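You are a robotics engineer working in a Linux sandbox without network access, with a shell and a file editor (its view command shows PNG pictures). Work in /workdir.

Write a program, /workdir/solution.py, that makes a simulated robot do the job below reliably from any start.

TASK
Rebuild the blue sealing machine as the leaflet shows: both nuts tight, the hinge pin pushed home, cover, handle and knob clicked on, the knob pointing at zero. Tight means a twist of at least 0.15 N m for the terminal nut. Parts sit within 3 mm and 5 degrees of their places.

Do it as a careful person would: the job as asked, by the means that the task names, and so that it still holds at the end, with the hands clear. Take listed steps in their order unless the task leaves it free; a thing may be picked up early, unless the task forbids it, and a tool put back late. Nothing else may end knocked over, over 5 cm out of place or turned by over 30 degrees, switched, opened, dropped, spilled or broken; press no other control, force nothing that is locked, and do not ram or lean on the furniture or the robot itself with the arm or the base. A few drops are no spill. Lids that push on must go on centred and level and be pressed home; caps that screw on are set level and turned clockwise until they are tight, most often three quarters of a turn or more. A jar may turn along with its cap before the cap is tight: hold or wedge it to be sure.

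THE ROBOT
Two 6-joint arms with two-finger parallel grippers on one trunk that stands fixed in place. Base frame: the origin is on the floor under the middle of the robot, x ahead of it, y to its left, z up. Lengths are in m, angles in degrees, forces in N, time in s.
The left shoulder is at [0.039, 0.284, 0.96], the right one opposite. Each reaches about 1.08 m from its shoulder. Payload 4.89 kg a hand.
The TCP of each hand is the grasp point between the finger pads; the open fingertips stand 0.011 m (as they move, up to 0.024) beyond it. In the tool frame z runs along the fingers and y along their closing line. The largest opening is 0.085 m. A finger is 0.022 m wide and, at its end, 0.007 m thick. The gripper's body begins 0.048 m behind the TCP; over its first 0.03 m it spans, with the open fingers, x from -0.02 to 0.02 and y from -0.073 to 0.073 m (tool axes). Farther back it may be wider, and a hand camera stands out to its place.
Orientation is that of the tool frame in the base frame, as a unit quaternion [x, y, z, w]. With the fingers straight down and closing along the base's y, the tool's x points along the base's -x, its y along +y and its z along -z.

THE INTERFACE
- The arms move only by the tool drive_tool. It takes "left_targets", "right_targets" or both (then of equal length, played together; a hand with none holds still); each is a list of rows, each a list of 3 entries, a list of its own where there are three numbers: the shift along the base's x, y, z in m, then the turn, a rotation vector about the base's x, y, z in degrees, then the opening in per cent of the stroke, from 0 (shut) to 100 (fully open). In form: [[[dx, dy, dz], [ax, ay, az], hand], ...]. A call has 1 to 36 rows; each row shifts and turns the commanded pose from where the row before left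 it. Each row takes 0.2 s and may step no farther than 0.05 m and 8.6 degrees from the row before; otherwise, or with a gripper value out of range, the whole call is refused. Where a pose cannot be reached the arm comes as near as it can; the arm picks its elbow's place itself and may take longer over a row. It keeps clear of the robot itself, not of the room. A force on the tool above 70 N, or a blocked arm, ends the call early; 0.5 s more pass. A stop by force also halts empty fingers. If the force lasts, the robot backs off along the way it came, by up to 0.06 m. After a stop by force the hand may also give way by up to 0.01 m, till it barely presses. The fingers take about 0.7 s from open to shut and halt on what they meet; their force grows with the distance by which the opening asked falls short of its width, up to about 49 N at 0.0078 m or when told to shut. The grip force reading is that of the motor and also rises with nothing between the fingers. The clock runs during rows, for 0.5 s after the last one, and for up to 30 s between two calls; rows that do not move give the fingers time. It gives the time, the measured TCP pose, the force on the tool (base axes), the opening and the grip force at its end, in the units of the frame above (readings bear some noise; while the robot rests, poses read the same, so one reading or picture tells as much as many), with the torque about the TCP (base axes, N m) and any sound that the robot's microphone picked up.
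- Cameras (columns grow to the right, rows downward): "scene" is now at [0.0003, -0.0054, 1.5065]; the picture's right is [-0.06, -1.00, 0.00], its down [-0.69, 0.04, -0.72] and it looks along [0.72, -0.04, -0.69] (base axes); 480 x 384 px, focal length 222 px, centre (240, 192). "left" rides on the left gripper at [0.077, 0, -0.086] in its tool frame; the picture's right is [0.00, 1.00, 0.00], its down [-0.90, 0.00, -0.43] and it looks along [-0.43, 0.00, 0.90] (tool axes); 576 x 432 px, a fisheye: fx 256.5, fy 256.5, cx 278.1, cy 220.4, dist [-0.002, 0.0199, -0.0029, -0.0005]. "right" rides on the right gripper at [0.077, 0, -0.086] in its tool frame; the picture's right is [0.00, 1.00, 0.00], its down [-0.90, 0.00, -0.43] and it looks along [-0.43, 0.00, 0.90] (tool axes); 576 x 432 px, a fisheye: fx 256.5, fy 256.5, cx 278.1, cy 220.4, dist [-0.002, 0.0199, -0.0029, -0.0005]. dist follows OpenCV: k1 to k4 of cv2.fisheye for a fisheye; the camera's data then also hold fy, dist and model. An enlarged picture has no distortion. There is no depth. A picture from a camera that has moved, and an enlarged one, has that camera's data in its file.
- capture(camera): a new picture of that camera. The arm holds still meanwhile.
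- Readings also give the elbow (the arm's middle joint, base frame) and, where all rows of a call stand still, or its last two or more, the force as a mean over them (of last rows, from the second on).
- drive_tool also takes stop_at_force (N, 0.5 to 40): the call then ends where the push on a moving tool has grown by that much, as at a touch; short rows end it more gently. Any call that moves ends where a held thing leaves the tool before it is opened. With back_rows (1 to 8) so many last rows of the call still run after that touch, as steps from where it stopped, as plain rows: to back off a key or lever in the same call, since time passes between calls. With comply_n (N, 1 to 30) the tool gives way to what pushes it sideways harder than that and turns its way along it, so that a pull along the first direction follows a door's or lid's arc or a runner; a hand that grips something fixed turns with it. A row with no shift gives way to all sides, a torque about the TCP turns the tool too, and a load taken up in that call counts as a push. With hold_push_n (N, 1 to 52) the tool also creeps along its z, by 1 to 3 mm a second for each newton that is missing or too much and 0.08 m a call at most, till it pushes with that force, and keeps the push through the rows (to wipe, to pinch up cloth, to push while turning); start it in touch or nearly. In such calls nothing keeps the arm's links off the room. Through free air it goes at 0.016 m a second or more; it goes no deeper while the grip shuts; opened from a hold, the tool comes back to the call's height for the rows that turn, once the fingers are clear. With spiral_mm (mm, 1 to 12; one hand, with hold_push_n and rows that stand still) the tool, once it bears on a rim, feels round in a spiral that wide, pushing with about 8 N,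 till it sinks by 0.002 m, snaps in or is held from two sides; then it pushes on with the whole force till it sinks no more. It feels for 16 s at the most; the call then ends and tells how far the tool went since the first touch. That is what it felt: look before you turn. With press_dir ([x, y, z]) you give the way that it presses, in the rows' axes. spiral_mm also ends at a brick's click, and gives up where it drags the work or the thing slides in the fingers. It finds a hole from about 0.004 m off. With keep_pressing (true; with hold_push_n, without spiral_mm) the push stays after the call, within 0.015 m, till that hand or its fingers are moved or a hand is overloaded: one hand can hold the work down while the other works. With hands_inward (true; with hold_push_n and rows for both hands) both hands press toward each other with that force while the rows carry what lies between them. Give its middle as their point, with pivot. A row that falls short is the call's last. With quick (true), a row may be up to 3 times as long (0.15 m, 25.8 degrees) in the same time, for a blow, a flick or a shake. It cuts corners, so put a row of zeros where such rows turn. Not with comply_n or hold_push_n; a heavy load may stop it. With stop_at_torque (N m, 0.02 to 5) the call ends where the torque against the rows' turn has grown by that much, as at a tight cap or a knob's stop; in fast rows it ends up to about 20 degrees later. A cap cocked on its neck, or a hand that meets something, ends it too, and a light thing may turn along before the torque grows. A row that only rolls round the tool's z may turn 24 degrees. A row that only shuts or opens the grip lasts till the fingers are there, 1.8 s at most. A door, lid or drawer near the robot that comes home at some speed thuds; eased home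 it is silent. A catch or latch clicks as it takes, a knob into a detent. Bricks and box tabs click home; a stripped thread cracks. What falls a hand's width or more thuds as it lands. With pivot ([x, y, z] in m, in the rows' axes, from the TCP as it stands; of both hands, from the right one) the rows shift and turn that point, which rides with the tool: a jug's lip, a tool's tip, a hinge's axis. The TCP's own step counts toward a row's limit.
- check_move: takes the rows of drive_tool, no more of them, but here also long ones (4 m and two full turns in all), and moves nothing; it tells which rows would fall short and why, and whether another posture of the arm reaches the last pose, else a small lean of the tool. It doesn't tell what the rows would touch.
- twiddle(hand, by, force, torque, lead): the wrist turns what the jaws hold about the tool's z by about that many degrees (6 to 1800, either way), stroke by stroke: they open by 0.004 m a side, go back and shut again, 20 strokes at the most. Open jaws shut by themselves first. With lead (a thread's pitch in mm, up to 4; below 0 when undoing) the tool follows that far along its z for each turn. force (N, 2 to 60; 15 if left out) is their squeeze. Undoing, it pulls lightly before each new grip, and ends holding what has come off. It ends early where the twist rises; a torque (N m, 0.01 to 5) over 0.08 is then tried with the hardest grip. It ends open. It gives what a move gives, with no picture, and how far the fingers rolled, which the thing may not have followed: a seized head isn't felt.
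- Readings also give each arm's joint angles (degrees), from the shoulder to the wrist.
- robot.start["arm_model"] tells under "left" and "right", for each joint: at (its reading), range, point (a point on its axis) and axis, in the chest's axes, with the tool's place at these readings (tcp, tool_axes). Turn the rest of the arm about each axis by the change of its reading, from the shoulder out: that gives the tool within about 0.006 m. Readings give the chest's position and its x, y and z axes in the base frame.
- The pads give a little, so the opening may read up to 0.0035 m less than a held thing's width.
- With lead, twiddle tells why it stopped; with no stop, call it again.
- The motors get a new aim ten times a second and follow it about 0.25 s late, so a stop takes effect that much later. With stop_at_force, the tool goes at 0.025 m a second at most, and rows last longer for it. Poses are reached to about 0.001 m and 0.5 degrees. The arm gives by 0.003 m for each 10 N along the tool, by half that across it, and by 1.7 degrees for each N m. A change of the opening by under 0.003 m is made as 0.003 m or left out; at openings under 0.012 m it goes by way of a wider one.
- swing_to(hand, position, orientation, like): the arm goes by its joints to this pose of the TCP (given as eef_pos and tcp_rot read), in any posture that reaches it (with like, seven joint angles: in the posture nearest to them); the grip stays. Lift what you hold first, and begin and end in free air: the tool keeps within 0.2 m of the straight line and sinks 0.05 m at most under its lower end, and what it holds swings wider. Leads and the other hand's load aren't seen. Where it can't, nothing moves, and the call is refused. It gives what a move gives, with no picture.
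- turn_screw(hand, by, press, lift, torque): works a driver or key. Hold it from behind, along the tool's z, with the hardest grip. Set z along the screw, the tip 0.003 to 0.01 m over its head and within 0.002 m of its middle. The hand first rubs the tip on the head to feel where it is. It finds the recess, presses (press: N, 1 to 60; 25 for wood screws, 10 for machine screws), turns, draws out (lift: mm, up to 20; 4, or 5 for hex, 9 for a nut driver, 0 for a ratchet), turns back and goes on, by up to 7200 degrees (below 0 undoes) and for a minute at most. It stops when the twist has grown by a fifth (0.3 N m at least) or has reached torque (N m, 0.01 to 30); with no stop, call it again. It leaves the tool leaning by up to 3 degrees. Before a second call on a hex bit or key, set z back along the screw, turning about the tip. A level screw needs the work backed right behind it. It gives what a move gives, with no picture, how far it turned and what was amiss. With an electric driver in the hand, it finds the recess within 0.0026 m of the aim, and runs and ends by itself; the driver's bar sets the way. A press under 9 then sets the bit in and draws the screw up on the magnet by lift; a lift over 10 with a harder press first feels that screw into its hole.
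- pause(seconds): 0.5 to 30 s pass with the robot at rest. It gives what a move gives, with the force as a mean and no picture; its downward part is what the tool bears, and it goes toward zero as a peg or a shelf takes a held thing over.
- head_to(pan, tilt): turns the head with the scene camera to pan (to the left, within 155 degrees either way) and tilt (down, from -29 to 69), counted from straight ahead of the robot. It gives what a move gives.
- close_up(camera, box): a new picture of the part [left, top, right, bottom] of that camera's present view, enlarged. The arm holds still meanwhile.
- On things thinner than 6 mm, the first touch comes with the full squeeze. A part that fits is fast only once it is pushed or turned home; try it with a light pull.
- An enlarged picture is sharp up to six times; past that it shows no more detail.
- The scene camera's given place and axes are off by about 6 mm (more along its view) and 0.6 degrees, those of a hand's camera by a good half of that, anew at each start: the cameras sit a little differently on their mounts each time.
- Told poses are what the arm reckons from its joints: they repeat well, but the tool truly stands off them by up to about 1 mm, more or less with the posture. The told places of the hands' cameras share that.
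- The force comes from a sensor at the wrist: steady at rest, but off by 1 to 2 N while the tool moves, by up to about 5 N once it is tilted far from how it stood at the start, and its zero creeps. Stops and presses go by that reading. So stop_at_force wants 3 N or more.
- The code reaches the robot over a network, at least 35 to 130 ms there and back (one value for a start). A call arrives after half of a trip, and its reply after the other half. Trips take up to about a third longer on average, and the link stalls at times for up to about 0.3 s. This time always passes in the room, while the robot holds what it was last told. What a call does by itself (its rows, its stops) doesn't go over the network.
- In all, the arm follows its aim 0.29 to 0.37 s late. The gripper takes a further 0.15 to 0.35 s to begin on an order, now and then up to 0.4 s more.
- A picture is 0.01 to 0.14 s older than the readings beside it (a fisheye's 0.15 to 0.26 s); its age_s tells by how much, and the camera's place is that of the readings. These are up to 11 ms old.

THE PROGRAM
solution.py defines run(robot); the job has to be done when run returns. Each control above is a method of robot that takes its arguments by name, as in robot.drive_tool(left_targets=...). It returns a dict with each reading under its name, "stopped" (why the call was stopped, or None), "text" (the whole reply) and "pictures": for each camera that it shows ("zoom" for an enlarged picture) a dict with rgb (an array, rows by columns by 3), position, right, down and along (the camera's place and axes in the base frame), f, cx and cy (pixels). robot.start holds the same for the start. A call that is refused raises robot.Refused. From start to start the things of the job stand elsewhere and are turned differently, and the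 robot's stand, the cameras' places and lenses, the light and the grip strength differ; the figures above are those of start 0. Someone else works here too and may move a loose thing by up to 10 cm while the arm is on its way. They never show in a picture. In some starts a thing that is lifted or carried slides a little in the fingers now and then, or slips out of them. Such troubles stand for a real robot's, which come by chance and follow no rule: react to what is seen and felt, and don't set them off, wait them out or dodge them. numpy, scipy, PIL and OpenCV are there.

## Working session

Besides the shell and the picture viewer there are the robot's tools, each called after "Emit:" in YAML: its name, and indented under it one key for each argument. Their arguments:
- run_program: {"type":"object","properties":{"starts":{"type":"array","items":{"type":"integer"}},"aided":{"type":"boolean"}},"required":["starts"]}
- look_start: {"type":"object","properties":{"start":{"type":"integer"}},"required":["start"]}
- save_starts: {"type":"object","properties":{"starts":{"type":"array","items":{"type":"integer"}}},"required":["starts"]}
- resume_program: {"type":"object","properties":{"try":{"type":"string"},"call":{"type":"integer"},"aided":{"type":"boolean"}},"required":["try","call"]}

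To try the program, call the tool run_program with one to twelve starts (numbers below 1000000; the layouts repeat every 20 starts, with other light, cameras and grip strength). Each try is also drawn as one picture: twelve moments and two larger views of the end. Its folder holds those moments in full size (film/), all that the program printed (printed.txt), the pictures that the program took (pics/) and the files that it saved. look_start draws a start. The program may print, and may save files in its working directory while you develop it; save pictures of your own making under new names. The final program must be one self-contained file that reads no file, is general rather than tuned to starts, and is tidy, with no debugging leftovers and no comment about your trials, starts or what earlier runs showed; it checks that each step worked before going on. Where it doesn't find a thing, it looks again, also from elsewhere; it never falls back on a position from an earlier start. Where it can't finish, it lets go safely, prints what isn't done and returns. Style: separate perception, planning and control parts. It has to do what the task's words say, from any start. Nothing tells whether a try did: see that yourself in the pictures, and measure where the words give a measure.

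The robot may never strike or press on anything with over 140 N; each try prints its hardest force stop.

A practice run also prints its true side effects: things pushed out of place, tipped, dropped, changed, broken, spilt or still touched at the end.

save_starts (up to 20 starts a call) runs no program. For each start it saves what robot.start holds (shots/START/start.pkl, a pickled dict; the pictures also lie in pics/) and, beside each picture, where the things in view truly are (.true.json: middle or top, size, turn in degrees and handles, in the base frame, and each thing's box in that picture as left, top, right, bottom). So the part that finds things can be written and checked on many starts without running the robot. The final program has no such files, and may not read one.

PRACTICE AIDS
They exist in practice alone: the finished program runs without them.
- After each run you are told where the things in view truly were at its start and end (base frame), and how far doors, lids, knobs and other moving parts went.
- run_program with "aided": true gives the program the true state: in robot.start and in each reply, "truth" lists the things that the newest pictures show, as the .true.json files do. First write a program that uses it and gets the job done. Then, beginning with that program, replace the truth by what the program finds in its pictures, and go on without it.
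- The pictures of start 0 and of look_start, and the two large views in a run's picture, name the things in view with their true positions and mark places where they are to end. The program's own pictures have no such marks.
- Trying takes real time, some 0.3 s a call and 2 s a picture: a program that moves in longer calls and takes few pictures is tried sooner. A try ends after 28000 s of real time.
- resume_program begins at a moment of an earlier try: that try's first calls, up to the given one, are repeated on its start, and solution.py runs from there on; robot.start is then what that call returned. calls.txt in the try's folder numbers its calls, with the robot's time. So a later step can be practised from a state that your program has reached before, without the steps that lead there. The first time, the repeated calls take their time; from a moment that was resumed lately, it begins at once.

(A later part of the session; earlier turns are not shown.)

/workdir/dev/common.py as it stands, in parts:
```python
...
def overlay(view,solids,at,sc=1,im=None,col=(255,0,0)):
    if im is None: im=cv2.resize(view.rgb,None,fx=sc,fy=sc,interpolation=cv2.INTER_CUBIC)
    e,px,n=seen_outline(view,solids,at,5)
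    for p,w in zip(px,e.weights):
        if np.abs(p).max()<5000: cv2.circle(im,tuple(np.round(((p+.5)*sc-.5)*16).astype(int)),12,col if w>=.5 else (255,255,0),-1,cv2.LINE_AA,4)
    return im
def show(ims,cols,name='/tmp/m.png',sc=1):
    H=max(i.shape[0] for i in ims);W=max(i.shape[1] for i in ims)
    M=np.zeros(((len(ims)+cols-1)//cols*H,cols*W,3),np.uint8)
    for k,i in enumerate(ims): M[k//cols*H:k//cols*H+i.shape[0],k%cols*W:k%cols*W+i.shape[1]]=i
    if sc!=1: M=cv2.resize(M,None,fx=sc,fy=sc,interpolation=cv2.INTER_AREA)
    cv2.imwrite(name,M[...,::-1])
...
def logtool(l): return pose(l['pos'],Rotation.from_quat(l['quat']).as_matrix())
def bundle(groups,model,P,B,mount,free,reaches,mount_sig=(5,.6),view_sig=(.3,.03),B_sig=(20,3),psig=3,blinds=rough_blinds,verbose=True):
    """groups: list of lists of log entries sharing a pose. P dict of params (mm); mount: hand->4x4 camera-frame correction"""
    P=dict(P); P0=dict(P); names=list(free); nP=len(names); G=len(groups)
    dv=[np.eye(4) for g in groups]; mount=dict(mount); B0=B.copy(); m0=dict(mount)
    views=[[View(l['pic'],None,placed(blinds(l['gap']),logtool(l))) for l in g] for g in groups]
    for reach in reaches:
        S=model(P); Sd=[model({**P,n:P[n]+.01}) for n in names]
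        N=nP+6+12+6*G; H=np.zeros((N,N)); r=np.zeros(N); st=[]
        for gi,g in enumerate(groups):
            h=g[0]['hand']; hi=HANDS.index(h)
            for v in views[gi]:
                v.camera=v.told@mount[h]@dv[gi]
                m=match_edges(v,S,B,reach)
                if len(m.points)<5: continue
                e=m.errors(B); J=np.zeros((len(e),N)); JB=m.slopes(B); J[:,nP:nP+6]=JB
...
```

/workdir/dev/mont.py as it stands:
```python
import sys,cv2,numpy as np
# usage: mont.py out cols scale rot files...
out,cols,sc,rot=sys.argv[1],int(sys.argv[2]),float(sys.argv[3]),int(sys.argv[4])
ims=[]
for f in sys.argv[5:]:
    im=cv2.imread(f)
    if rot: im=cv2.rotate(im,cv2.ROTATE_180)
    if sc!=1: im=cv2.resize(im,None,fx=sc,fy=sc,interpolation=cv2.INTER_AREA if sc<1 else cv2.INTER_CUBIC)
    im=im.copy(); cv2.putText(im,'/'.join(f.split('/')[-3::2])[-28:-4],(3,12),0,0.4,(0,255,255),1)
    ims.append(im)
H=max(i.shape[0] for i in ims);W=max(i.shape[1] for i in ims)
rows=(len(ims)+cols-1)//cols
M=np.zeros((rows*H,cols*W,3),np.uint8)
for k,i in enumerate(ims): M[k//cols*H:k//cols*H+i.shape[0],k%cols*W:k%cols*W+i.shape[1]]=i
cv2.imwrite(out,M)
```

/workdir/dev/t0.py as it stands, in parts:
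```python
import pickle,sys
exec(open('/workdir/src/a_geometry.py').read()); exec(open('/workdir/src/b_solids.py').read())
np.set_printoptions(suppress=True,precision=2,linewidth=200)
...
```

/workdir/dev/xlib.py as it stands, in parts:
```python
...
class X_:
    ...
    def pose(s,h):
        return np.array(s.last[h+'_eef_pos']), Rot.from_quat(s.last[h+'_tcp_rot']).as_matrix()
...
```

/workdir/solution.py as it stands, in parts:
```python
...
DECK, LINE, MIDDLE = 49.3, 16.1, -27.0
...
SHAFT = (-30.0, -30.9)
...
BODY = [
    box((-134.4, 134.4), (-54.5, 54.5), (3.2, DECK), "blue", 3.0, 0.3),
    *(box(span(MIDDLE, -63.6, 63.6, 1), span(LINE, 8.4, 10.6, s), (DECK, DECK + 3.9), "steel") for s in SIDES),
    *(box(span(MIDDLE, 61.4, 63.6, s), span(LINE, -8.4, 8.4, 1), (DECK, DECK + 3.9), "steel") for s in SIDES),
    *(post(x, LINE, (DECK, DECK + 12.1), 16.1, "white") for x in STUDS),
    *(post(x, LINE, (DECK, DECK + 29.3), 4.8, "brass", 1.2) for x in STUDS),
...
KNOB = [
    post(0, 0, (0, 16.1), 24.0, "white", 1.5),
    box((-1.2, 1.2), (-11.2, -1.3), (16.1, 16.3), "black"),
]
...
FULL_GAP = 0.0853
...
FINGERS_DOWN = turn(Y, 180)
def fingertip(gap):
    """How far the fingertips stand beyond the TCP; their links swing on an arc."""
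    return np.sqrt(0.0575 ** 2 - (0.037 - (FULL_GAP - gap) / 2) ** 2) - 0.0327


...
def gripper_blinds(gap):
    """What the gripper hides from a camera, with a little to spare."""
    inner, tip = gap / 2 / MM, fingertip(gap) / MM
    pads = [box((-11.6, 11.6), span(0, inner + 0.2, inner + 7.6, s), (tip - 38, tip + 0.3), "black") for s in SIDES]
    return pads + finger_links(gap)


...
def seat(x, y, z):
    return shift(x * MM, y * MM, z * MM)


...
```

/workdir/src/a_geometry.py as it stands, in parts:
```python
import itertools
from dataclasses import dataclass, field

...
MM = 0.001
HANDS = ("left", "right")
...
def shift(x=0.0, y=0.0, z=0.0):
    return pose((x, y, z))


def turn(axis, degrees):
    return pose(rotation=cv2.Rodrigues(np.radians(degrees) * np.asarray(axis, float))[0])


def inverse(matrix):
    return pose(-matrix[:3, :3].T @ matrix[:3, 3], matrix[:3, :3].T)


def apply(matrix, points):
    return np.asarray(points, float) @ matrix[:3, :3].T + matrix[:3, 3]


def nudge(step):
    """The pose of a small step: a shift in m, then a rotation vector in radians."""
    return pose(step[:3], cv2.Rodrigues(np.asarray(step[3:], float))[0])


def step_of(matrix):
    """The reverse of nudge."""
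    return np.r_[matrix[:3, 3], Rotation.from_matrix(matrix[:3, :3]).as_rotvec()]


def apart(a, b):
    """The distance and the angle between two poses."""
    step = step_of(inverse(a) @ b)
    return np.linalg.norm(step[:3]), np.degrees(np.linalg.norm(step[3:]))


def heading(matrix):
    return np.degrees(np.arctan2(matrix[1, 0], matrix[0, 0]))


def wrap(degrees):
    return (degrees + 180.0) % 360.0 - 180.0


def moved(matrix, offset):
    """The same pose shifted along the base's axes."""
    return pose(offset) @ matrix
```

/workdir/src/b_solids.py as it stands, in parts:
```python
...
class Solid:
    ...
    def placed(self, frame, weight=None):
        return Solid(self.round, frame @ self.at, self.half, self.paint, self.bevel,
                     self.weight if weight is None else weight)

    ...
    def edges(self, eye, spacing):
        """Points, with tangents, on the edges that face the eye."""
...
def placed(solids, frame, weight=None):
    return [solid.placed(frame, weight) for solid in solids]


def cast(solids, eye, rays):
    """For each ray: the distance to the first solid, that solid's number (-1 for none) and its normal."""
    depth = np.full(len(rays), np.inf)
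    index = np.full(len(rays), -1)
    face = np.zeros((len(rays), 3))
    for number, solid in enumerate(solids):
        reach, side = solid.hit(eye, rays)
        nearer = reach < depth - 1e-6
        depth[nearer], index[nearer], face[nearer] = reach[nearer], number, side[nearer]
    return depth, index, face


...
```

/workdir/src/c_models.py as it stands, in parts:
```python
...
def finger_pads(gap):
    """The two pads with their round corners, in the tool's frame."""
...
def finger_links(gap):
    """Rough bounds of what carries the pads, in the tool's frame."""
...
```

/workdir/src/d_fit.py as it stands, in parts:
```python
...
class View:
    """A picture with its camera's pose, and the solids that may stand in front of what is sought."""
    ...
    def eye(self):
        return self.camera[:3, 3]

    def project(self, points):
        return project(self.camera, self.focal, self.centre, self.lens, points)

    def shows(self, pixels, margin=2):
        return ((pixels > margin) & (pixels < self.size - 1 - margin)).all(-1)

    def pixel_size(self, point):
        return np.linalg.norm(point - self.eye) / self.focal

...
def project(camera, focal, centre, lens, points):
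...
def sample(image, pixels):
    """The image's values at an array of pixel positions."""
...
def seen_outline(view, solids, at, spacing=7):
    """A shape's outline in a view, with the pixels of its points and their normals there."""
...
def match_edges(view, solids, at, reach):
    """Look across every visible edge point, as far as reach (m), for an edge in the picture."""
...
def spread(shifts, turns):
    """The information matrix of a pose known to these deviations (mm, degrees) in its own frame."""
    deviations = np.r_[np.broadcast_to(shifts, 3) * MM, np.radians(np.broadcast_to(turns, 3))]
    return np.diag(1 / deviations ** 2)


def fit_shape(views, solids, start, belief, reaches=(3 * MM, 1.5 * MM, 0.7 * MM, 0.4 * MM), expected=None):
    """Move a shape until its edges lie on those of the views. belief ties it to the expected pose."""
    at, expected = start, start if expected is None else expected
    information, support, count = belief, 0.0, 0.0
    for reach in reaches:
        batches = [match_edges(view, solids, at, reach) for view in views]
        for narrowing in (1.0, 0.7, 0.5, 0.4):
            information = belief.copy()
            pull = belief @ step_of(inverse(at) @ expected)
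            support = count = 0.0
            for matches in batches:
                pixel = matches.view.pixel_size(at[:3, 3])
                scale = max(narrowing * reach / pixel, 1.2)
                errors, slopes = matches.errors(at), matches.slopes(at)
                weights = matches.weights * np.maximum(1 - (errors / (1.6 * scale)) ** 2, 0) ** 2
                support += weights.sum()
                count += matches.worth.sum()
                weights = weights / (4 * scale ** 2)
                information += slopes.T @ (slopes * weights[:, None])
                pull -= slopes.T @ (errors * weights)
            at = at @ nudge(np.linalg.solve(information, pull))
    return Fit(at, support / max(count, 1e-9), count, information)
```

View /tmp/m.png

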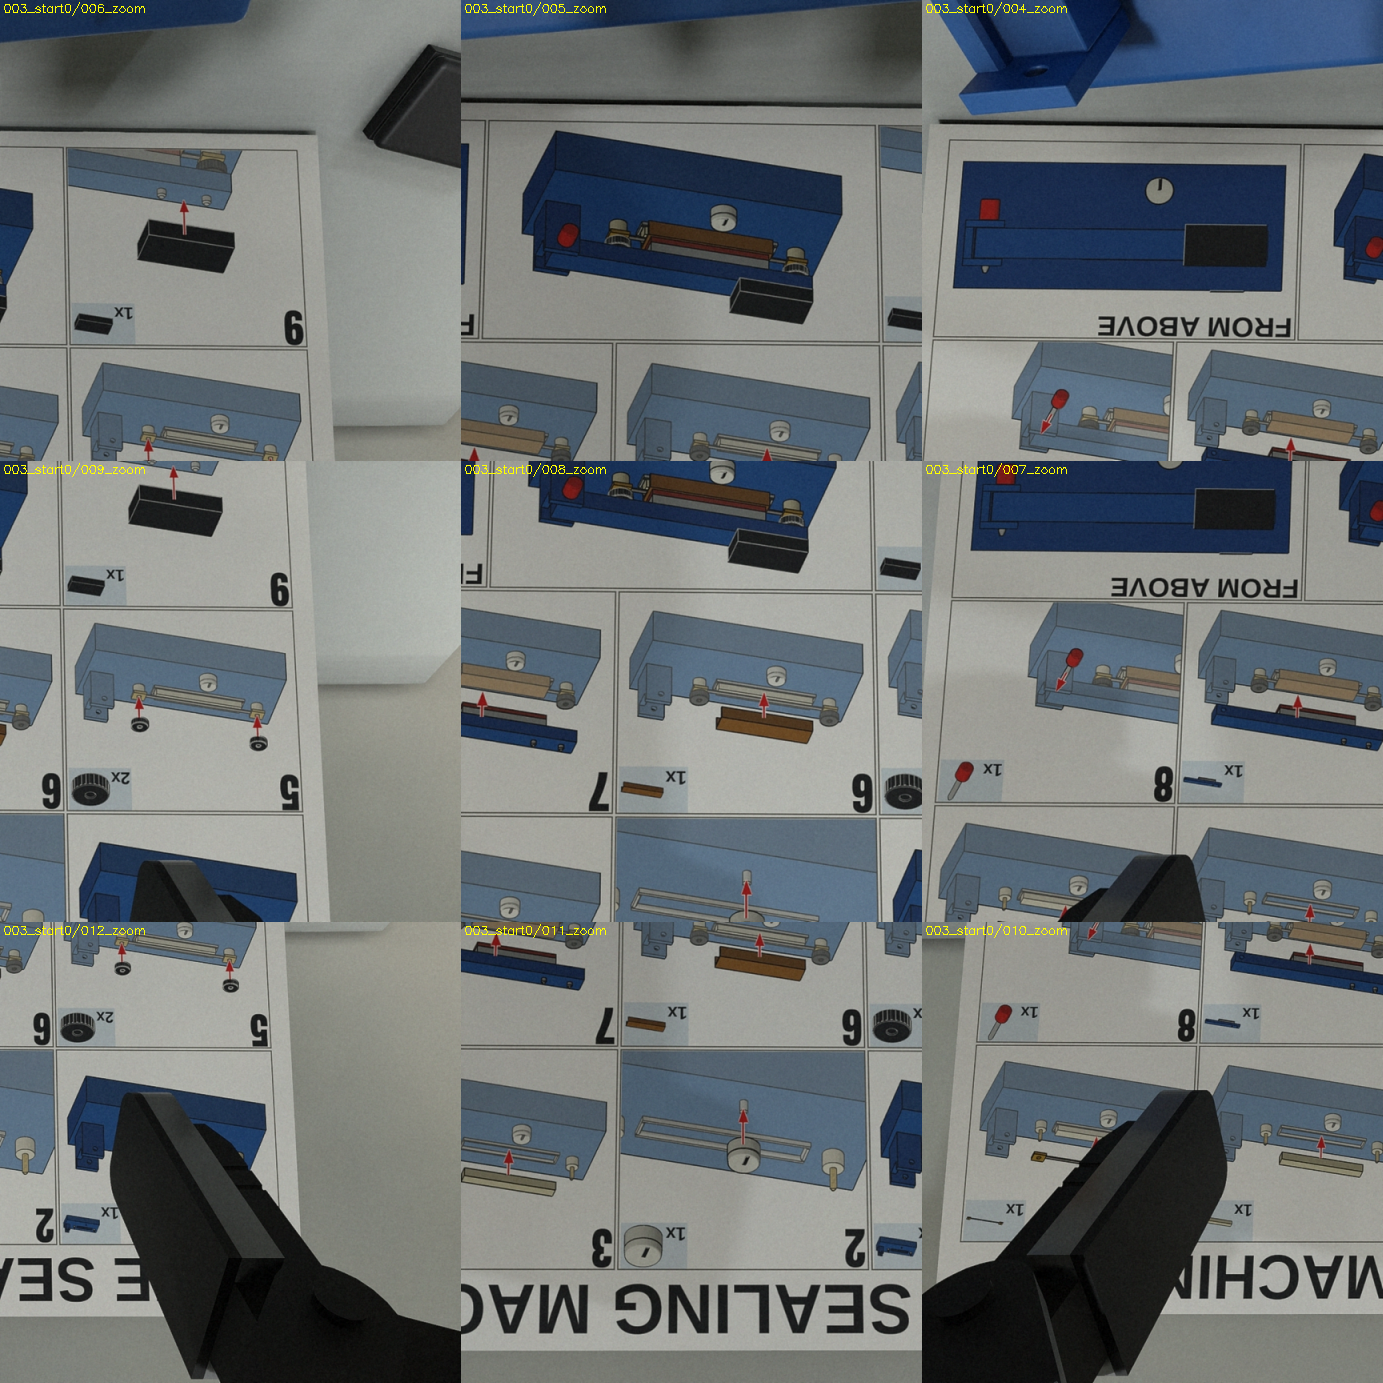

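```bash
cd /workdir; python - <<'E'
import re
s=open('src/d_fit.py').read()
s=s.replace('''def fit_shape(views, solids, start, belief, reaches=(3 * MM, 1.5 * MM, 0.7 * MM, 0.4 * MM), expected=None):
    """Move a shape until its edges lie on those of the views. belief ties it to the expected pose."""
''','''def fit_shape(sights, start, belief, reaches, expected=None):
    """Move a shape until its edges lie on those of the pictures.

    sights pairs each view with the solids that it shows, belief ties the shape to
    its expected pose, and reaches (mm) tell how far each round looks for edges.
    """
''').replace("batches = [match_edges(view, solids, at, reach) for view in views]","batches = [match_edges(view, solids, at, reach) for view, solids in sights]").replace("for reach in reaches:\n        batches","for reach in np.array(reaches) * MM:\n        batches")
open('src/d_fit.py','w').write(s)
E
cat > dev/t8.py <<'E'
exec(open('/workdir/dev/common.py').read())
ims=[]
for st in range(10):
    d=pickle.load(open('/workdir/runs/008_start%d/log.pkl'%st,'rb'))
    for h in HANDS:
        L=[l for l in d['cal'] if l['hand']==h]
        T=logtool(L[0]); t0=time.time()
        sights=[(View(l['pic'],None,placed(finger_links(l['gap']),T)),finger_pads(l['gap'])) for l in L]
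        res=[]
        cam=inverse(T)@sights[0][0].told
        for dx,dy in itertools.product((0,-4,4),repeat=2):
            s=moved(T,sights[0][0].told[:3,:3]@[dx*MM,dy*MM,0])
            f=fit_shape(sights,s,spread(5,1.0),(3,2,1,0.5),T)
            f=fit_shape([(View(l['pic'],None,placed(finger_links(l['gap']),f.at)),finger_pads(l['gap'])) for l in L],f.at,spread(5,1.0),(1,0.5,0.4),T)
            res.append(f)
        b=max(res,key=lambda f:f.support*f.count)
        print(st,h[0],step_of(inverse(T)@b.at)*U,'sup %.2f'%b.support,'agree',sum(apart(f.at,b.at)[0]<.0004 for f in res),np.sort([f.support for f in res])[::-1][[1,3,5,8]],'%.1fs'%(time.time()-t0))
        if h=='left': ims.append(overlay(sights[1][0],sights[1][1],b.at)[100:480])
show(ims[:6],3,sc=.8)
E
python dev/t8.py
```

```text
0 l [ 6.17 -5.27 -3.07  0.04  0.16  0.1 ] sup 0.56 agree 1 [0.36 0.27 0.25 0.18] 2.0s
0 r [ 1.48 -2.4  -1.36 -0.09  0.02 -0.34] sup 0.63 agree 1 [0.57 0.51 0.32 0.21] 1.9s
1 l [ 1.45 -2.75 -2.14  0.11  0.04  0.1 ] sup 0.86 agree 1 [0.61 0.5  0.26 0.15] 2.2s
1 r [ 0.4  -1.27  2.21  0.11  0.34 -0.1 ] sup 0.89 agree 3 [0.89 0.45 0.29 0.19] 2.1s
2 l [ 1.2  -3.98 -4.81 -0.29 -0.13 -0.02] sup 0.86 agree 2 [0.86 0.26 0.21 0.14] 2.2s
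2 r [-3.87  3.06  5.23  0.15 -0.38 -0.12] sup 0.88 agree 1 [0.34 0.31 0.25 0.14] 2.2s
3 l [-2.72  1.3   1.28 -0.15  0.39  0.17] sup 0.76 agree 3 [0.76 0.31 0.23 0.2 ] 2.3s
3 r [ 0.55 -1.2   2.06  0.06  0.04  0.05] sup 0.82 agree 3 [0.82 0.48 0.27 0.22] 2.3s
4 l [-1.27 -1.37  4.08 -0.02 -0.06 -0.  ] sup 0.88 agree 1 [0.59 0.26 0.25 0.2 ] 2.0s
4 r [-4.76  2.72  3.06 -0.17 -0.2   0.49] sup 0.90 agree 1 [0.37 0.3  0.26 0.13] 2.0s
5 l [ 2.13  2.41  1.48 -0.13  0.33 -0.02] sup 0.88 agree 3 [0.88 0.38 0.32 0.18] 2.1s
5 r [-3.25 -2.82  2.29  0.03  0.2  -0.16] sup 0.66 agree 1 [0.36 0.36 0.31 0.23] 2.0s
6 l [ 2.67  0.86 -1.48 -0.08  0.06 -0.33] sup 0.87 agree 2 [0.87 0.33 0.3  0.22] 1.9s
6 r [-1.21  2.64 -2.22  0.02 -0.09  0.12] sup 0.88 agree 2 [0.88 0.33 0.29 0.19] 1.9s
7 l [ 0.19  3.12 -0.12  0.02 -0.16 -0.04] sup 0.90 agree 2 [0.9  0.35 0.23 0.15] 1.9s
7 r [ 1.04  1.54 -4.52 -0.47  0.45  0.07] sup 0.89 agree 3 [0.89 0.63 0.28 0.2 ] 2.0s
8 l [ 2.29 -3.5  -1.97  0.36  0.17  0.4 ] sup 0.91 agree 3 [0.91 0.25 0.22 0.12] 2.0s
8 r [-1.76 -1.18 -0.75 -0.12  0.3  -0.06] sup 0.84 agree 2 [0.84 0.36 0.26 0.22] 2.0s
9 l [ 0.5  -3.59  1.97  0.    0.21 -0.11] sup 0.83 agree 3 [0.83 0.31 0.26 0.17] 2.0s
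9 r [ 0.72 -5.53 -5.88  0.22 -0.31  0.17] sup 0.55 agree 1 [0.34 0.21 0.18 0.11] 2.0s
```

View /tmp/m.png

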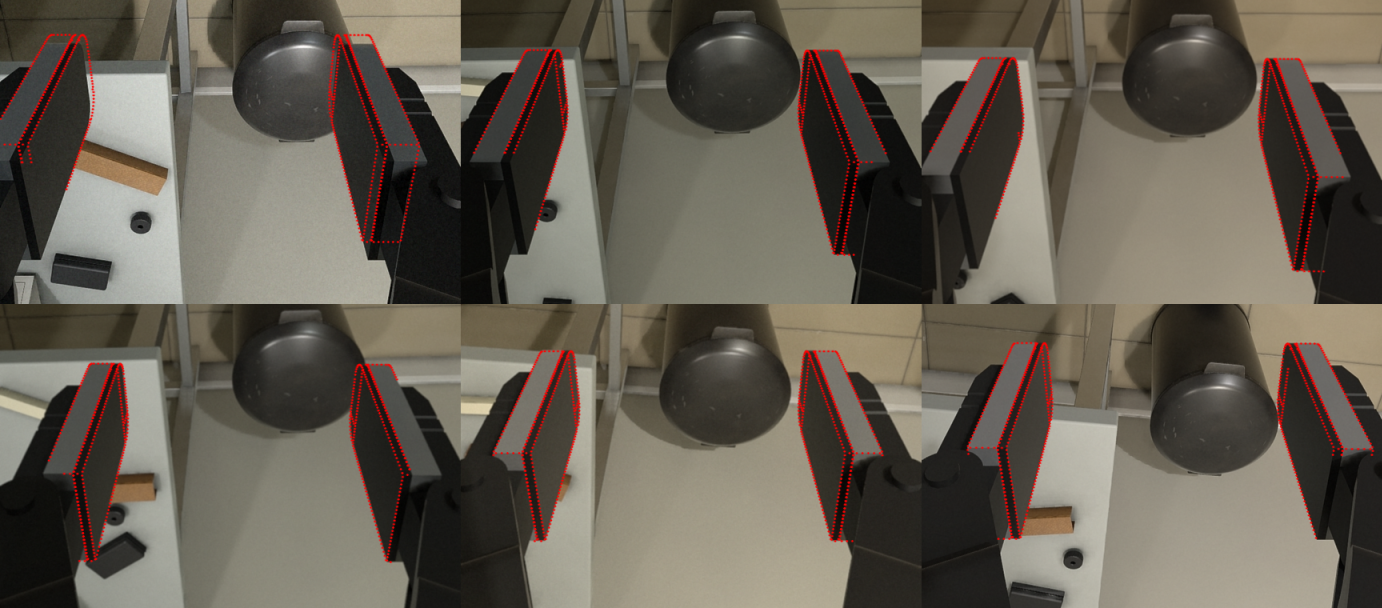

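```bash
cd /workdir; cat >> src/d_fit.py <<'E'
def grid(*spans):
    """Every combination of the given values, a row each."""
    return np.array(list(itertools.product(*spans)), float)


def scan(sights, start, steps, grain, keep=3):
    """Try steps (poses in the shape's frame, grain mm apart) and return the poses whose outline stands out most."""
    poses = start @ np.asarray(steps)
    scores = np.zeros(len(poses))
    for view, solids in sights:
        width = float(np.clip(0.6 * grain * MM / view.pixel_size(start[:3, 3]), 1.0, 6.0))
        edges, _, normals = seen_outline(view, solids, start, 14)
        pixels = view.project(np.einsum("nij,pj->npi", poses[:, :3, :3], edges.points) + poses[:, None, :3, 3])
        tones = view.tones(round(0.7 * width, 1))
        rise = sample(tones, pixels + width * normals) - sample(tones, pixels - width * normals)
        scores += (np.tanh(np.linalg.norm(rise, axis=2) / 0.15) * view.shows(pixels)) @ edges.weights
    best = []
    for index in np.argsort(-scores)[:200]:
        if all(apart(poses[index], other)[0] > 2 * grain * MM for other in best):
            best.append(poses[index])
        if len(best) == keep:
            break
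    return best


def best_fit(fits):
    return max(fits, key=lambda fit: fit.support * np.sqrt(fit.count))


E
cat > dev/t8.py <<'E'
exec(open('/workdir/dev/common.py').read())
ims=[]
for st in range(10):
    d=pickle.load(open('/workdir/runs/008_start%d/log.pkl'%st,'rb'))
    for h in HANDS:
        L=[l for l in d['cal'] if l['hand']==h]
        T=logtool(L[0]); t0=time.time()
        mk=lambda at:[(View(l['pic'],None,placed(finger_links(l['gap']),at)),finger_pads(l['gap'])) for l in L]
        sights=mk(T)
        sp=np.arange(-9,9.1,1.2)
        steps=[pose(o*MM) for o in grid(sp,sp,sp)]
        res=[]
        for s in scan(sights,T,steps,1.2,4):
            res.append(fit_shape(mk(s),s,spread(5,1.0),(1.5,1,0.6,0.4,0.3),T))
        b=best_fit(res)
        print(st,h[0],step_of(inverse(T)@b.at)*U,np.array([f.support for f in res]),'%.1fs'%(time.time()-t0))
E
python dev/t8.py
```

```text
0 l [ 6.18 -5.26 -6.68  0.03  0.01  0.16] [0.83 0.61 0.61 0.61] 1.2s
0 r [ 1.48 -2.37 -4.76 -0.13 -0.05 -0.22] [0.82 0.82 0.55 0.62] 1.0s
1 l [ 1.45 -2.75 -2.14  0.11  0.04  0.1 ] [0.86 0.86 0.62 0.61] 1.0s
1 r [ 0.4  -1.27  2.22  0.11  0.35 -0.1 ] [0.89 0.89 0.64 0.5 ] 1.0s
2 l [ 1.21 -3.98 -4.8  -0.28 -0.13 -0.02] [0.85 0.86 0.58 0.59] 1.1s
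2 r [-3.87  3.06  5.23  0.15 -0.38 -0.12] [0.88 0.58 0.88 0.88] 1.0s
3 l [-2.72  1.3   1.29 -0.15  0.4   0.17] [0.76 0.76 0.75 0.53] 1.2s
3 r [ 0.55 -1.2   2.06  0.06  0.03  0.05] [0.81 0.82 0.59 0.56] 1.0s
4 l [-1.27 -1.37  4.07 -0.01 -0.05 -0.01] [0.87 0.87 0.88 0.87] 1.0s
4 r [-4.76  2.72  3.04 -0.17 -0.19  0.48] [0.9  0.89 0.9  0.6 ] 1.0s
5 l [ 2.13  2.41  1.48 -0.13  0.34 -0.02] [0.87 0.87 0.62 0.88] 1.0s
5 r [-3.23 -2.84  6.17  0.01  0.16 -0.24] [0.91 0.91 0.69 0.64] 1.0s
6 l [ 2.67  0.86 -1.47 -0.08  0.05 -0.33] [0.87 0.86 0.64 0.87] 1.1s
6 r [-1.21  2.64 -2.22  0.02 -0.06  0.12] [0.88 0.64 0.88 0.88] 1.0s
7 l [ 0.19  3.12 -0.11  0.03 -0.16 -0.04] [0.9  0.63 0.9  0.6 ] 1.1s
7 r [ 1.04  1.54 -4.52 -0.47  0.46  0.07] [0.88 0.89 0.67 0.67] 1.0s
8 l [ 2.29 -3.5  -1.96  0.36  0.17  0.39] [0.91 0.91 0.64 0.45] 1.1s
8 r [-1.76 -1.18 -0.76 -0.13  0.31 -0.06] [0.83 0.83 0.58 0.58] 1.0s
9 l [ 0.51 -3.59  1.98  0.    0.2  -0.1 ] [0.83 0.83 0.59 0.59] 1.0s
9 r [ 2.17 -6.17 -7.44 -0.02 -0.13  0.23] [0.84 0.85 0.84 0.62] 1.0s
```

```bash
cd /workdir
cat > src/f_eyes.py <<'E'
class Eyes:
    """Takes pictures, and knows how the cameras truly sit on their mounts."""

    def __init__(self, rig):
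        self.rig = rig
        self.lenses = {name: View(picture) for name, picture in rig.reading["pictures"].items()}
        self.corrections = {name: np.eye(4) for name in self.lenses}
        self.mounts = {hand: inverse(rig.tool(hand)) @ self.lenses[hand].told for hand in HANDS}

    def camera(self, name):
        told = self.rig.tool(name) @ self.mounts[name] if name in HANDS else self.lenses[name].told
        return told @ self.corrections[name]

    def own_blinds(self, name):
        return placed(gripper_blinds(self.rig.gap(name)), self.rig.tool(name)) if name in HANDS else []

    def wide(self, name):
        """A whole picture of a camera."""
        picture = self.rig.call("capture", camera=name)["pictures"][name]
        self.lenses[name] = View(picture) if name not in HANDS else self.lenses[name]
        return View(picture, self.corrections[name], self.own_blinds(name))

    def close(self, name, points):
        """An enlarged picture that takes in the points, as far as the camera sees them."""
        lens = self.lenses[name]
        pixels = project(self.camera(name), lens.focal, lens.centre, lens.lens, points)
        low, high = np.clip(pixels.min(0), 0, lens.size), np.clip(pixels.max(0), 0, lens.size)
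        half = np.maximum((high - low) / 2, lens.size[1] / 12)
        middle = np.clip((low + high) / 2, half, lens.size - half)
        corners = [int(round(value)) for value in np.r_[middle - half, middle + half]]
        picture = self.rig.call("close_up", camera=name, box=corners)["pictures"]["zoom"]
        return View(picture, self.corrections[name], self.own_blinds(name))

    def finger_sight(self, hand):
        """A picture of a hand's own pads, and their gap."""
        gap = self.rig.gap(hand)
        bounds = corners_of(finger_pads(gap), 12 * MM)
        return self.close(hand, apply(self.rig.tool(hand), bounds)), gap

    def calibrate(self, hand, shots):
        """Find from pictures of the pads where the hand's camera sits. Tells whether that worked."""
        tool = self.rig.tool(hand)

        def sights(at):
            return [(view.behind(placed(finger_links(gap), at)), finger_pads(gap)) for view, gap in shots]

        offsets = np.arange(-11.4, 11.5, 1.2) * MM
        starts = scan(sights(tool), tool, [pose(offset) for offset in grid(offsets, offsets, offsets)], 1.2, 5)
        fit = best_fit([fit_shape(sights(at), at, spread(5, 0.6), (1.5, 1, 0.6, 0.4, 0.3), tool) for at in starts])
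        seen_from = shots[-1][0]
        self.corrections[hand] = inverse(seen_from.told) @ tool @ inverse(fit.at) @ seen_from.camera
        return fit.support > 0.7


E
python - <<'E'
s=open('/workdir/src/d_fit.py').read()
s=s.replace('''    def project(self, points):''','''    def behind(self, blinds):
        """The same picture with other solids standing in it."""
        view = copy.copy(self)
        view.blinds = list(blinds)
        return view

    def project(self, points):''')
open('/workdir/src/d_fit.py','w').write(s)
s=open('/workdir/src/a_geometry.py').read()
s=s.replace("import itertools\n","import copy\nimport itertools\n")
s=s.replace('''def moved(matrix''','''def grid(*spans):
    """Every combination of the given values, a row each."""
    return np.array(list(itertools.product(*spans)), float)


def between(a, b, share):
    """The pose that share of the way from a to b."""
    return a @ nudge(share * step_of(inverse(a) @ b))


def moved(matrix''')
open('/workdir/src/a_geometry.py','w').write(s)
s=open('/workdir/src/d_fit.py').read()
s=s.replace('''def grid(*spans):
    """Every combination of the given values, a row each."""
    return np.array(list(itertools.product(*spans)), float)


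''','')
open('/workdir/src/d_fit.py','w').write(s)
s=open('/workdir/src/b_solids.py').read()
s=s.replace('''def cast(''','''def corners_of(solids, margin=0.0):
    """The corners of the box round the solids."""
    signs = grid((-1, 1), (-1, 1), (-1, 1))
    points = np.concatenate([apply(solid.at, signs * solid.half) for solid in solids])
    return grid(*zip(points.min(0) - margin, points.max(0) + margin))


def cast(''')
open('/workdir/src/b_solids.py','w').write(s)
E
cat > src/h_control.py <<'E'
# ======================================================================
# Control: the robot's readings and its plain moves
# ======================================================================

class Rig:
    """The robot with its latest readings."""

    def __init__(self, robot):
        self.robot = robot
        self.reading = robot.start
        self.openings = dict.fromkeys(HANDS, 100.0)

    def call(self, control, **arguments):
        reply = getattr(self.robot, control)(**arguments)
        self.reading = {**self.reading, **reply}
        return reply

    def tool(self, hand):
        return pose(self.reading[hand + "_eef_pos"], Rotation.from_quat(self.reading[hand + "_tcp_rot"]).as_matrix())

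    def gap(self, hand):
        return self.reading[hand + "_finger_gap"]

    def rest(self, seconds=0.5):
        self.call("pause", seconds=seconds)

    def play(self, hand, path, **options):
        """Go through the poses, a row each. Tells why the robot stopped early, if it did."""
        rows, last = [], self.tool(hand)
        for at in path:
            roll = Rotation.from_matrix(at[:3, :3] @ last[:3, :3].T).as_rotvec(degrees=True)
            rows.append([(at[:3, 3] - last[:3, 3]).tolist(), roll.tolist(), self.openings[hand]])
            last = at
        for first in range(0, len(rows), 36):
            stopped = self.call("drive_tool", **{hand + "_targets": rows[first:first + 36]}, **options)["stopped"]
            if stopped:
                return stopped
        return None

    def line(self, hand, goal, stride=30 * MM, **options):
        """Go straight to a pose."""
        start = self.tool(hand)
        distance, angle = apart(start, goal)
        count = int(max(distance / stride, angle / 8)) + 1
        return self.play(hand, [between(start, goal, (k + 1) / count) for k in range(count)], **options)

    def settle(self, hand, goal, within=0.3 * MM, tries=3):
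        """Go to a nearby pose and take out what the joints' friction leaves."""
        for _ in range(tries):
            distance, angle = apart(self.tool(hand), goal)
            if distance < within and angle < within * 500:
                break
            self.line(hand, goal)

    def set_gap(self, hand, gap):
        self.openings[hand] = float(np.clip(100 * gap / FULL_GAP, 0, 100))
        self.play(hand, [self.tool(hand)] * 3)


E
cat > dev/x.py <<'E'
import pickle,os
np.set_printoptions(suppress=True,precision=2,linewidth=200)
U=np.r_[[1000]*3,[57.3]*3]
def overlay(view,solids,at,im=None,col=(255,0,0)):
    if im is None: im=view.rgb.copy()
    e,px,n=seen_outline(view,solids,at,6)
    for p,w in zip(px,e.weights):
        if np.abs(p).max()<5000: cv2.circle(im,tuple(np.round(p*16).astype(int)),12,col if w>=.5 else (255,255,0),-1,cv2.LINE_AA,4)
    return im
def save(name,view,*items):
    im=None
    for k,(s,at) in enumerate(items): im=overlay(view,s,at,im,[(255,0,0),(0,255,0),(0,255,255)][k%3])
    cv2.imwrite(name+'.png',(view.rgb if im is None else im)[...,::-1])
def say(rig,h,tag,ref=None):
    r=rig.reading; T=rig.tool(h)
    p=(T[:3,3] if ref is None else apply(inverse(ref),T[:3,3]))*1000
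    extra={k:v for k,v in r.items() if 'sound' in k or 'hear' in k}
    txt=[l for l in r['text'].split('\n') if not any(l.startswith(a) for a in('left_','right_','time','chest','head','truth',' '))]
    print('%s t=%.0f p=%s F=%s M=%s gap=%.1f gf=%.0f stop=%s %s'%(tag,r['time'],p,np.array(r[h+'_force']),np.array(r[h+'_torque']),rig.gap(h)*1000,r[h+'_grasp_force'],r['stopped'],' | '.join(txt)[:330]))
def truth_poses(robot):
    out={}
    for t in json.load(open('/workdir/shots/%d/pics/000_scene.true.json'%START)):
        k=t['name'].split()[-1]
        if 'rest' in k: k=t['name']
        if k in out: k+='2'
        out[k]=shift(t['centre'][0],t['centre'][1],t['foot_top_z'][0])@turn(Z,t['yaw'])
    return out
import json
START=int(os.getcwd().split('start')[-1].split('_')[0])%20 if 'start' in os.getcwd() else 0
def down(yaw,lean=0): return turn(Z,yaw)@FINGERS_DOWN@turn(Y,lean)
def over(rig,h,goal,z=0.90):
    T=rig.tool(h); a=T.copy(); a[2,3]=max(z,T[2,3]); b=goal.copy(); b[2,3]=max(z,goal[2,3])
    for g in (a,b,goal):
        if apart(rig.tool(h),g)[0]>.001 or g is goal:
            s=rig.line(h,g)
            if s: print('STOP',s)
def boot(robot):
    rig=Rig(robot); eyes=Eyes(rig)
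    for h,s in (('left',1),('right',-1)): rig.line(h,shift(0.36,0.40*s,1.10)@FINGERS_DOWN)
    for h in HANDS:
        shots=[]
        for g in (FULL_GAP,.055):
            rig.set_gap(h,g); rig.rest(); shots.append(eyes.finger_sight(h))
        print(eyes.calibrate(h,shots),step_of(eyes.corrections[h])*U)
    return rig,eyes
def keep(rig,eyes,W,tag):
    pickle.dump((rig.openings,eyes.corrections,eyes.mounts,{k:dict(rgb=v.rgb,position=v.told[:3,3],right=v.told[:3,0],down=v.told[:3,1],along=v.told[:3,2],f=v.focal,cx=v.centre[0],cy=v.centre[1],dist=v.lens,model='fisheye' if v.lens is not None else None) for k,v in eyes.lenses.items()},W),open('/tmp/state_%d_%s.pkl'%(START,tag),'wb'))
def restore(robot,tag):
    op,cor,mo,le,W=pickle.load(open('/tmp/state_%d_%s.pkl'%(START,tag),'rb'))
    rig=Rig(robot); rig.openings=op; rig.reading={**rig.reading,'pictures':le}; rig.rest()
    eyes=Eyes(rig); eyes.corrections=cor; eyes.mounts=mo
    return rig,eyes,W
FLAT=lambda d,a: spread((d,d,1.0),(0.15,0.15,a))
def lookfit(rig,eyes,h,solids,at,belief,name,others=(),margin=0.012,reaches=(3,1.5,.7,.4),wide=False):
    v=eyes.wide(h) if wide else eyes.close(h,apply(at,corners_of(solids,margin)))
    v=v.behind(v.blinds+list(others))
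    f=fit_shape([(v,solids)],at,belief,reaches)
    print(name,'d',step_of(inverse(at)@f.at)*U,'sup %.2f n %d'%(f.support,f.count))
    save(name,v,(solids,f.at)); return f.at
E
cat > dev/e7.py <<'E'
def run(robot):
    rig,eyes=boot(robot); W=truth_poses(robot)
    h='right'; B=W['body']
    over(rig,h,shift(*(B[:3,3]+[-0.03,0,0.17]))@down(5)); rig.rest()
    B=W['body']=lookfit(rig,eyes,h,BODY,B,spread((3,3,3),(.2,.2,1)),'body')
    K=W['knob']; g=K@shift(0,0,0.002+fingertip(.024))@down(wrap(5-heading(B)))
    print(heading(g))
    rig.set_gap(h,0.05)
    over(rig,h,moved(g,Z*0.04)); rig.rest()
    K=lookfit(rig,eyes,h,KNOB,K,FLAT(3,5),'knob')
    g=K@shift(0,0,0.003+fingertip(.024))@down(wrap(5-heading(B)))
    rig.line(h,moved(g,Z*0.015)); rig.line(h,g); rig.settle(h,g); say(rig,h,'at',K)
    rig.set_gap(h,0.0); say(rig,h,'shut',K); rig.rest()
    K=lookfit(rig,eyes,h,KNOB,K,FLAT(1,1),'knob_held0')
    inhand=inverse(rig.tool(h))@K; print(step_of(inhand)*U)
    S=B@seat(*SHAFT,DECK)
    over(rig,h,S@shift(0,0,0.014)@inverse(inhand)); rig.rest(); say(rig,h,'hover',S)
    K=lookfit(rig,eyes,h,KNOB,rig.tool(h)@inhand,spread(1,1),'knob_held1')
    B2=lookfit(rig,eyes,h,BODY,B,spread(1,.2),'body1',placed(KNOB,K),margin=0)
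    inhand=inverse(rig.tool(h))@K; S=B2@seat(*SHAFT,DECK)
    G=lambda z: S@shift(0,0,z)@inverse(inhand)
    rig.settle(h,G(0.011)); kn=lambda: print('   knob',step_of(inverse(S)@rig.tool(h)@inhand)*U)
    kn()
    rig.line(h,G(-0.001),stride=.002,stop_at_force=5); say(rig,h,'touch',S); kn()
    for F in (10,20,30,45):
        rig.play(h,[rig.tool(h)]*5,hold_push_n=F); say(rig,h,'push%d'%F,S); kn()
    print(rig.reading['text'])
    W['S']=S; W['inhand']=inhand; keep(rig,eyes,W,'a')
E
cat > build.sh <<'E'
#!/bin/bash
cd /workdir; cat src/*.py "$@" > solution.py
E
chmod +x build.sh; ./build.sh dev/x.py dev/e7.py; head -c 600 shots/0/pics/000_scene.true.json
```

```text
{"time_s": 0.0, "things": [{"name": "sealing machine body", "centre": [0.792, -0.039, 0.781], "size": [0.27, 0.11, 0.103], "yaw": -85.0, "tilt": 0, "foot_top_z": [0.73, 0.833], "box": [211, 170, 269, 202]}, {"name": "insulating bar", "centre": [0.679, 0.139, 0.736], "size": [0.12, 0.014, 0.012], "yaw": -93.0, "tilt": 0, "foot_top_z": [0.73, 0.742], "box": [188, 208, 215, 212]}, {"name": "heating strip", "centre": [0.66, -0.048, 0.748], "size": [0.184, 0.016, 0.004], "yaw": -93.0, "tilt": 0, "foot_top_z": [0.746, 0.75], "box": [222, 208, 263, 212]}, {"name": "pressing arm", "centre": [0.7, -0.3
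```

Emit:
run_program:
  starts: [0]

```text
start 0: the program crashed; ended at 18 s after 14 calls; force stops 0; side effects: none; picture: runs/009_start0/film.png
truly, at the start (base frame, m): sealing machine body middle [0.792, -0.039, 0.781], turned -85.0 degrees; insulating bar middle [0.679, 0.139, 0.736], turned -93.0 degrees; heating strip middle [0.66, -0.048, 0.748], turned -93.0 degrees; pressing arm middle [0.7, -0.304, 0.751], turned -88.0 degrees; hinge pin middle [0.777, -0.258, 0.755], turned -110.0 degrees; terminal nut middle [0.802, 0.303, 0.736], turned -9.0 degrees; terminal nut middle [0.795, 0.145, 0.736], turned 72.0 degrees; strip cover middle [0.715, 0.279, 0.738], turned -115.0 degrees; arm handle middle [0.886, 0.225, 0.737], turned 77.0 degrees; timer knob middle [0.914, -0.321, 0.738], turned -123.0 degrees; strip rest middle [0.66, -0.048, 0.738], turned -93.0 degrees; pin rest middle [0.777, -0.259, 0.743], turned -110.0 degrees
truly, at the end (base frame, m): sealing machine body middle [0.792, -0.039, 0.781], turned -85.0 degrees; insulating bar middle [0.679, 0.139, 0.736], turned -93.0 degrees; heating strip middle [0.66, -0.048, 0.748], turned -93.0 degrees; pressing arm middle [0.7, -0.304, 0.751], turned -88.0 degrees; hinge pin middle [0.777, -0.258, 0.755], turned -110.0 degrees; terminal nut middle [0.802, 0.303, 0.736], turned -9.0 degrees; terminal nut middle [0.795, 0.145, 0.736], turned 72.0 degrees; strip cover middle [0.715, 0.279, 0.738], turned -115.0 degrees; arm handle middle [0.886, 0.225, 0.737], turned 77.0 degrees; timer knob middle [0.914, -0.321, 0.738], turned -123.0 degrees
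True [ 5.    2.79  8.57  0.02  0.1  -0.12]
True [ 2.5  -0.45  4.92  0.17 -0.2   0.14]
Traceback (most recent call last):
  File "solution.py", line 789, in run
    rig,eyes=boot(robot); W=truth_poses(robot)
                            ~~~~~~~~~~~^^^^^^^
  File "solution.py", line 751, in truth_poses
    k=t['name'].split()[-1]
      ~^^^^^^^^
TypeError: string indices must be integers, not 'str'
```

```bash
cd /workdir; sed -i "s|000_scene.true.json'%START)):|000_scene.true.json'%START))['things']:|" dev/x.py; ./build.sh dev/x.py dev/e7.py
```

```text
(no output)
```

Emit:
run_program:
  starts: [0]
  aided: true

```text
start 0: the program ran to its end; ended at 60 s after 45 calls; force stops 0; side effects: bs base is still touched; bs knob is still touched; picture: runs/010_start0/film.png
truly, at the start (base frame, m): sealing machine body middle [0.792, -0.039, 0.781], turned -85.0 degrees; insulating bar middle [0.679, 0.139, 0.736], turned -93.0 degrees; heating strip middle [0.66, -0.048, 0.748], turned -93.0 degrees; pressing arm middle [0.7, -0.304, 0.751], turned -88.0 degrees; hinge pin middle [0.777, -0.258, 0.755], turned -110.0 degrees; terminal nut middle [0.802, 0.303, 0.736], turned -9.0 degrees; terminal nut middle [0.795, 0.145, 0.736], turned 72.0 degrees; strip cover middle [0.715, 0.279, 0.738], turned -115.0 degrees; arm handle middle [0.886, 0.225, 0.737], turned 77.0 degrees; timer knob middle [0.914, -0.321, 0.738], turned -123.0 degrees; strip rest middle [0.66, -0.048, 0.738], turned -93.0 degrees; pin rest middle [0.777, -0.259, 0.743], turned -110.0 degrees
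truly, at the end (base frame, m): sealing machine body middle [0.792, -0.039, 0.781], turned -85.0 degrees; insulating bar middle [0.679, 0.139, 0.736], turned -93.0 degrees; heating strip middle [0.66, -0.048, 0.748], turned -93.0 degrees; pressing arm middle [0.7, -0.304, 0.751], turned -88.0 degrees; hinge pin middle [0.777, -0.258, 0.755], turned -110.0 degrees; terminal nut middle [0.802, 0.303, 0.736], turned -9.0 degrees; terminal nut middle [0.795, 0.145, 0.736], turned 72.0 degrees; strip cover middle [0.715, 0.279, 0.738], turned -115.0 degrees; arm handle middle [0.886, 0.225, 0.737], turned 77.0 degrees; timer knob middle [0.759, -0.011, 0.788], turned -85.0 degrees; strip rest middle [0.66, -0.048, 0.738], turned -93.0 degrees; leaflet middle [0.988, -0.045, 0.863], turned -91.0 degrees; pin rest middle [0.777, -0.259, 0.743], turned -110.0 degrees
.21] F=[ 0.6 -0.7  0.3] M=[0.08 0.07 0.  ] gap=24.1 gf=49 stop=None 
knob_held1 d [-0.3  -0.59  0.    0.24  0.21  0.1 ] sup 0.52 n 134
body1 d [ 0.    0.15 -0.26  0.01  0.04 -0.02] sup 0.69 n 87
   knob [ 0.13 -0.01 11.49  0.08 -0.42  0.03]
touch t=53 p=[ 0.06  1.15 36.36] F=[-0.1 -0.6  0.7] M=[0.02 0.08 0.04] gap=24.1 gf=49 stop=stopped in row 5 (right hand): the force on the tool changed by as much as was asked; the commanded pose now lies on the row's line, as far along as the tool got right joints allow a turn about the tool's z of: [160.0, -190.0] | stopped in row 5 (right hand): the force on the tool changed by as much as was asked; the commanded pose now lies on the row's line, as far along as the tool got
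   knob [ 0.1   0.29  8.39  0.09 -0.3   0.15]
push10 t=54 p=[-0.04  1.16 36.36] F=[-1.8 -1.7 10. ] M=[0.02 0.2  0.04] gap=24.1 gf=49 stop=None right joints allow a turn about the tool's z of: [160.0, -190.0]
   knob [-0.    0.3   8.39  0.09 -0.3   0.15]
push20 t=56 p=[-0.11  1.46 31.06] F=[-3.9 -1.1 12.9] M=[-0.11  0.04  0.  ] gap=24.1 gf=49 stop=None right joints allow a turn about the tool's z of: [160.0, -190.0]
   knob [-0.07  0.66  3.08  0.2  -0.31  0.15]
push30 t=58 p=[-0.3   1.58 30.06] F=[-7.9 -3.4 28.7] M=[-0.19  0.18  0.01] gap=24.1 gf=49 stop=None right joints allow a turn about the tool's z of: [160.0, -190.0]
   knob [-0.26  0.89  2.08  0.43 -0.32  0.15]
push45 t=60 p=[-0.26  2.07 24.76] F=[-8.2 -5.8 44.3] M=[-0.08  0.47  0.04] gap=24.1 gf=49 stop=None right joints allow a turn about the tool's z of: [160.0, -190.0]
   knob [-0.27  1.33 -3.22  0.32 -0.2   0.15]
time: 59.7
left_eef_pos: [0.3585, 0.3998, 1.1006]
left_tcp_rot: [0.0, 1.0, 0.001, 0.001]
left_force: [-0.1, 0.4, -0.4]
left_mean force: [-0.32, 0.36, -0.27]
left_torque: [-0.05, -0.03, -0.01]
left_finger_gap: 0.0551
left_grasp_force: 0.1
left_joint angles: [-22.6, -31.6, 0.0, 118.7, 87.1, 90.0, -22.6]
left_elbow: [-0.143, 0.3281, 1.3218]
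right_eef_pos: [0.7606, -0.0124, 0.8018]
right_tcp_rot: [-0.043, 0.999, 0.0, 0.001]
right_force: [-8.2, -5.8, 44.3]
right_mean force: [-7.55, -4.9, 37.98]
right_torque: [-0.08, 0.47, 0.04]
right_finger_gap: 0.0241
right_grasp_force: 48.8
right_joint angles: [20.7, 54.2, 0.0, 60.9, 115.1, 90.0, 15.8]
right_elbow: [0.38, -0.2918, 1.209]
right joints allow a turn about the tool's z of: [160.0, -190.0]
chest position: [-0.0011, -0.0001, 0.96]
chest axes: [[1.0, 0.0, 0.0013], [0.0, 1.0, 0.0001], [-0.0013, -0.0001, 1.0]]
head pan, tilt: [-3.6, 43.9]
```

```bash
cd /workdir/runs/010_start0; head -12 printed.txt; tail -12 calls.txt | cut -c1-250; python ../../dev/mont.py /tmp/m.png 3 0.75 0 body.png knob.png knob_held0.png knob_held1.png body1.png film/11*.png
```

```text
True [ 5.    2.8   8.57  0.03  0.1  -0.12]
True [ 2.5  -0.45  4.92  0.17 -0.2   0.14]
body d [ 1.22 -0.52 -2.    0.03  0.01 -0.51] sup 0.75 n 310
147.51398272818142
knob d [ 1.18 -0.3  -2.11  0.01 -0.    0.22] sup 0.77 n 160
at t=38 p=[ 0.04  0.26 28.01] F=[-0.3 -0.2  0.2] M=[ 0.02 -0.05 -0.01] gap=50.3 gf=0 stop=None right joints allow a turn about the tool's z of: [140.0, -200.0]
shut t=40 p=[ 0.1   0.17 27.91] F=[-0.3 -0.1  0.3] M=[ 0.   -0.04 -0.01] gap=24.1 gf=49 stop=None right joints allow a turn about the tool's z of: [140.0, -200.0]
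knob_held0 d [ 0.18 -0.02 -0.06  0.    0.01  0.21] sup 0.61 n 132
[   0.2    -0.26   27.97 -127.57  126.65    0.4 ]
hover t=48 p=[ 0.11 -0.   42.21] F=[ 0.6 -0.7  0.3] M=[0.08 0.07 0.  ] gap=24.1 gf=49 stop=None 
knob_held1 d [-0.3  -0.59  0.    0.24  0.21  0.1 ] sup 0.52 n 134
body1 d [ 0.    0.15 -0.26  0.01  0.04 -0.02] sup 0.69 n 87
34 47.1 s drive_tool
35 48.1 s pause
36 48.2 s close_up
37 48.3 s close_up
38 49.4 s drive_tool
39 50.3 s drive_tool
40 51.2 s drive_tool
41 52.8 s drive_tool
42 54.5 s drive_tool
43 56.2 s drive_tool
44 58.0 s drive_tool
45 59.7 s drive_tool
```

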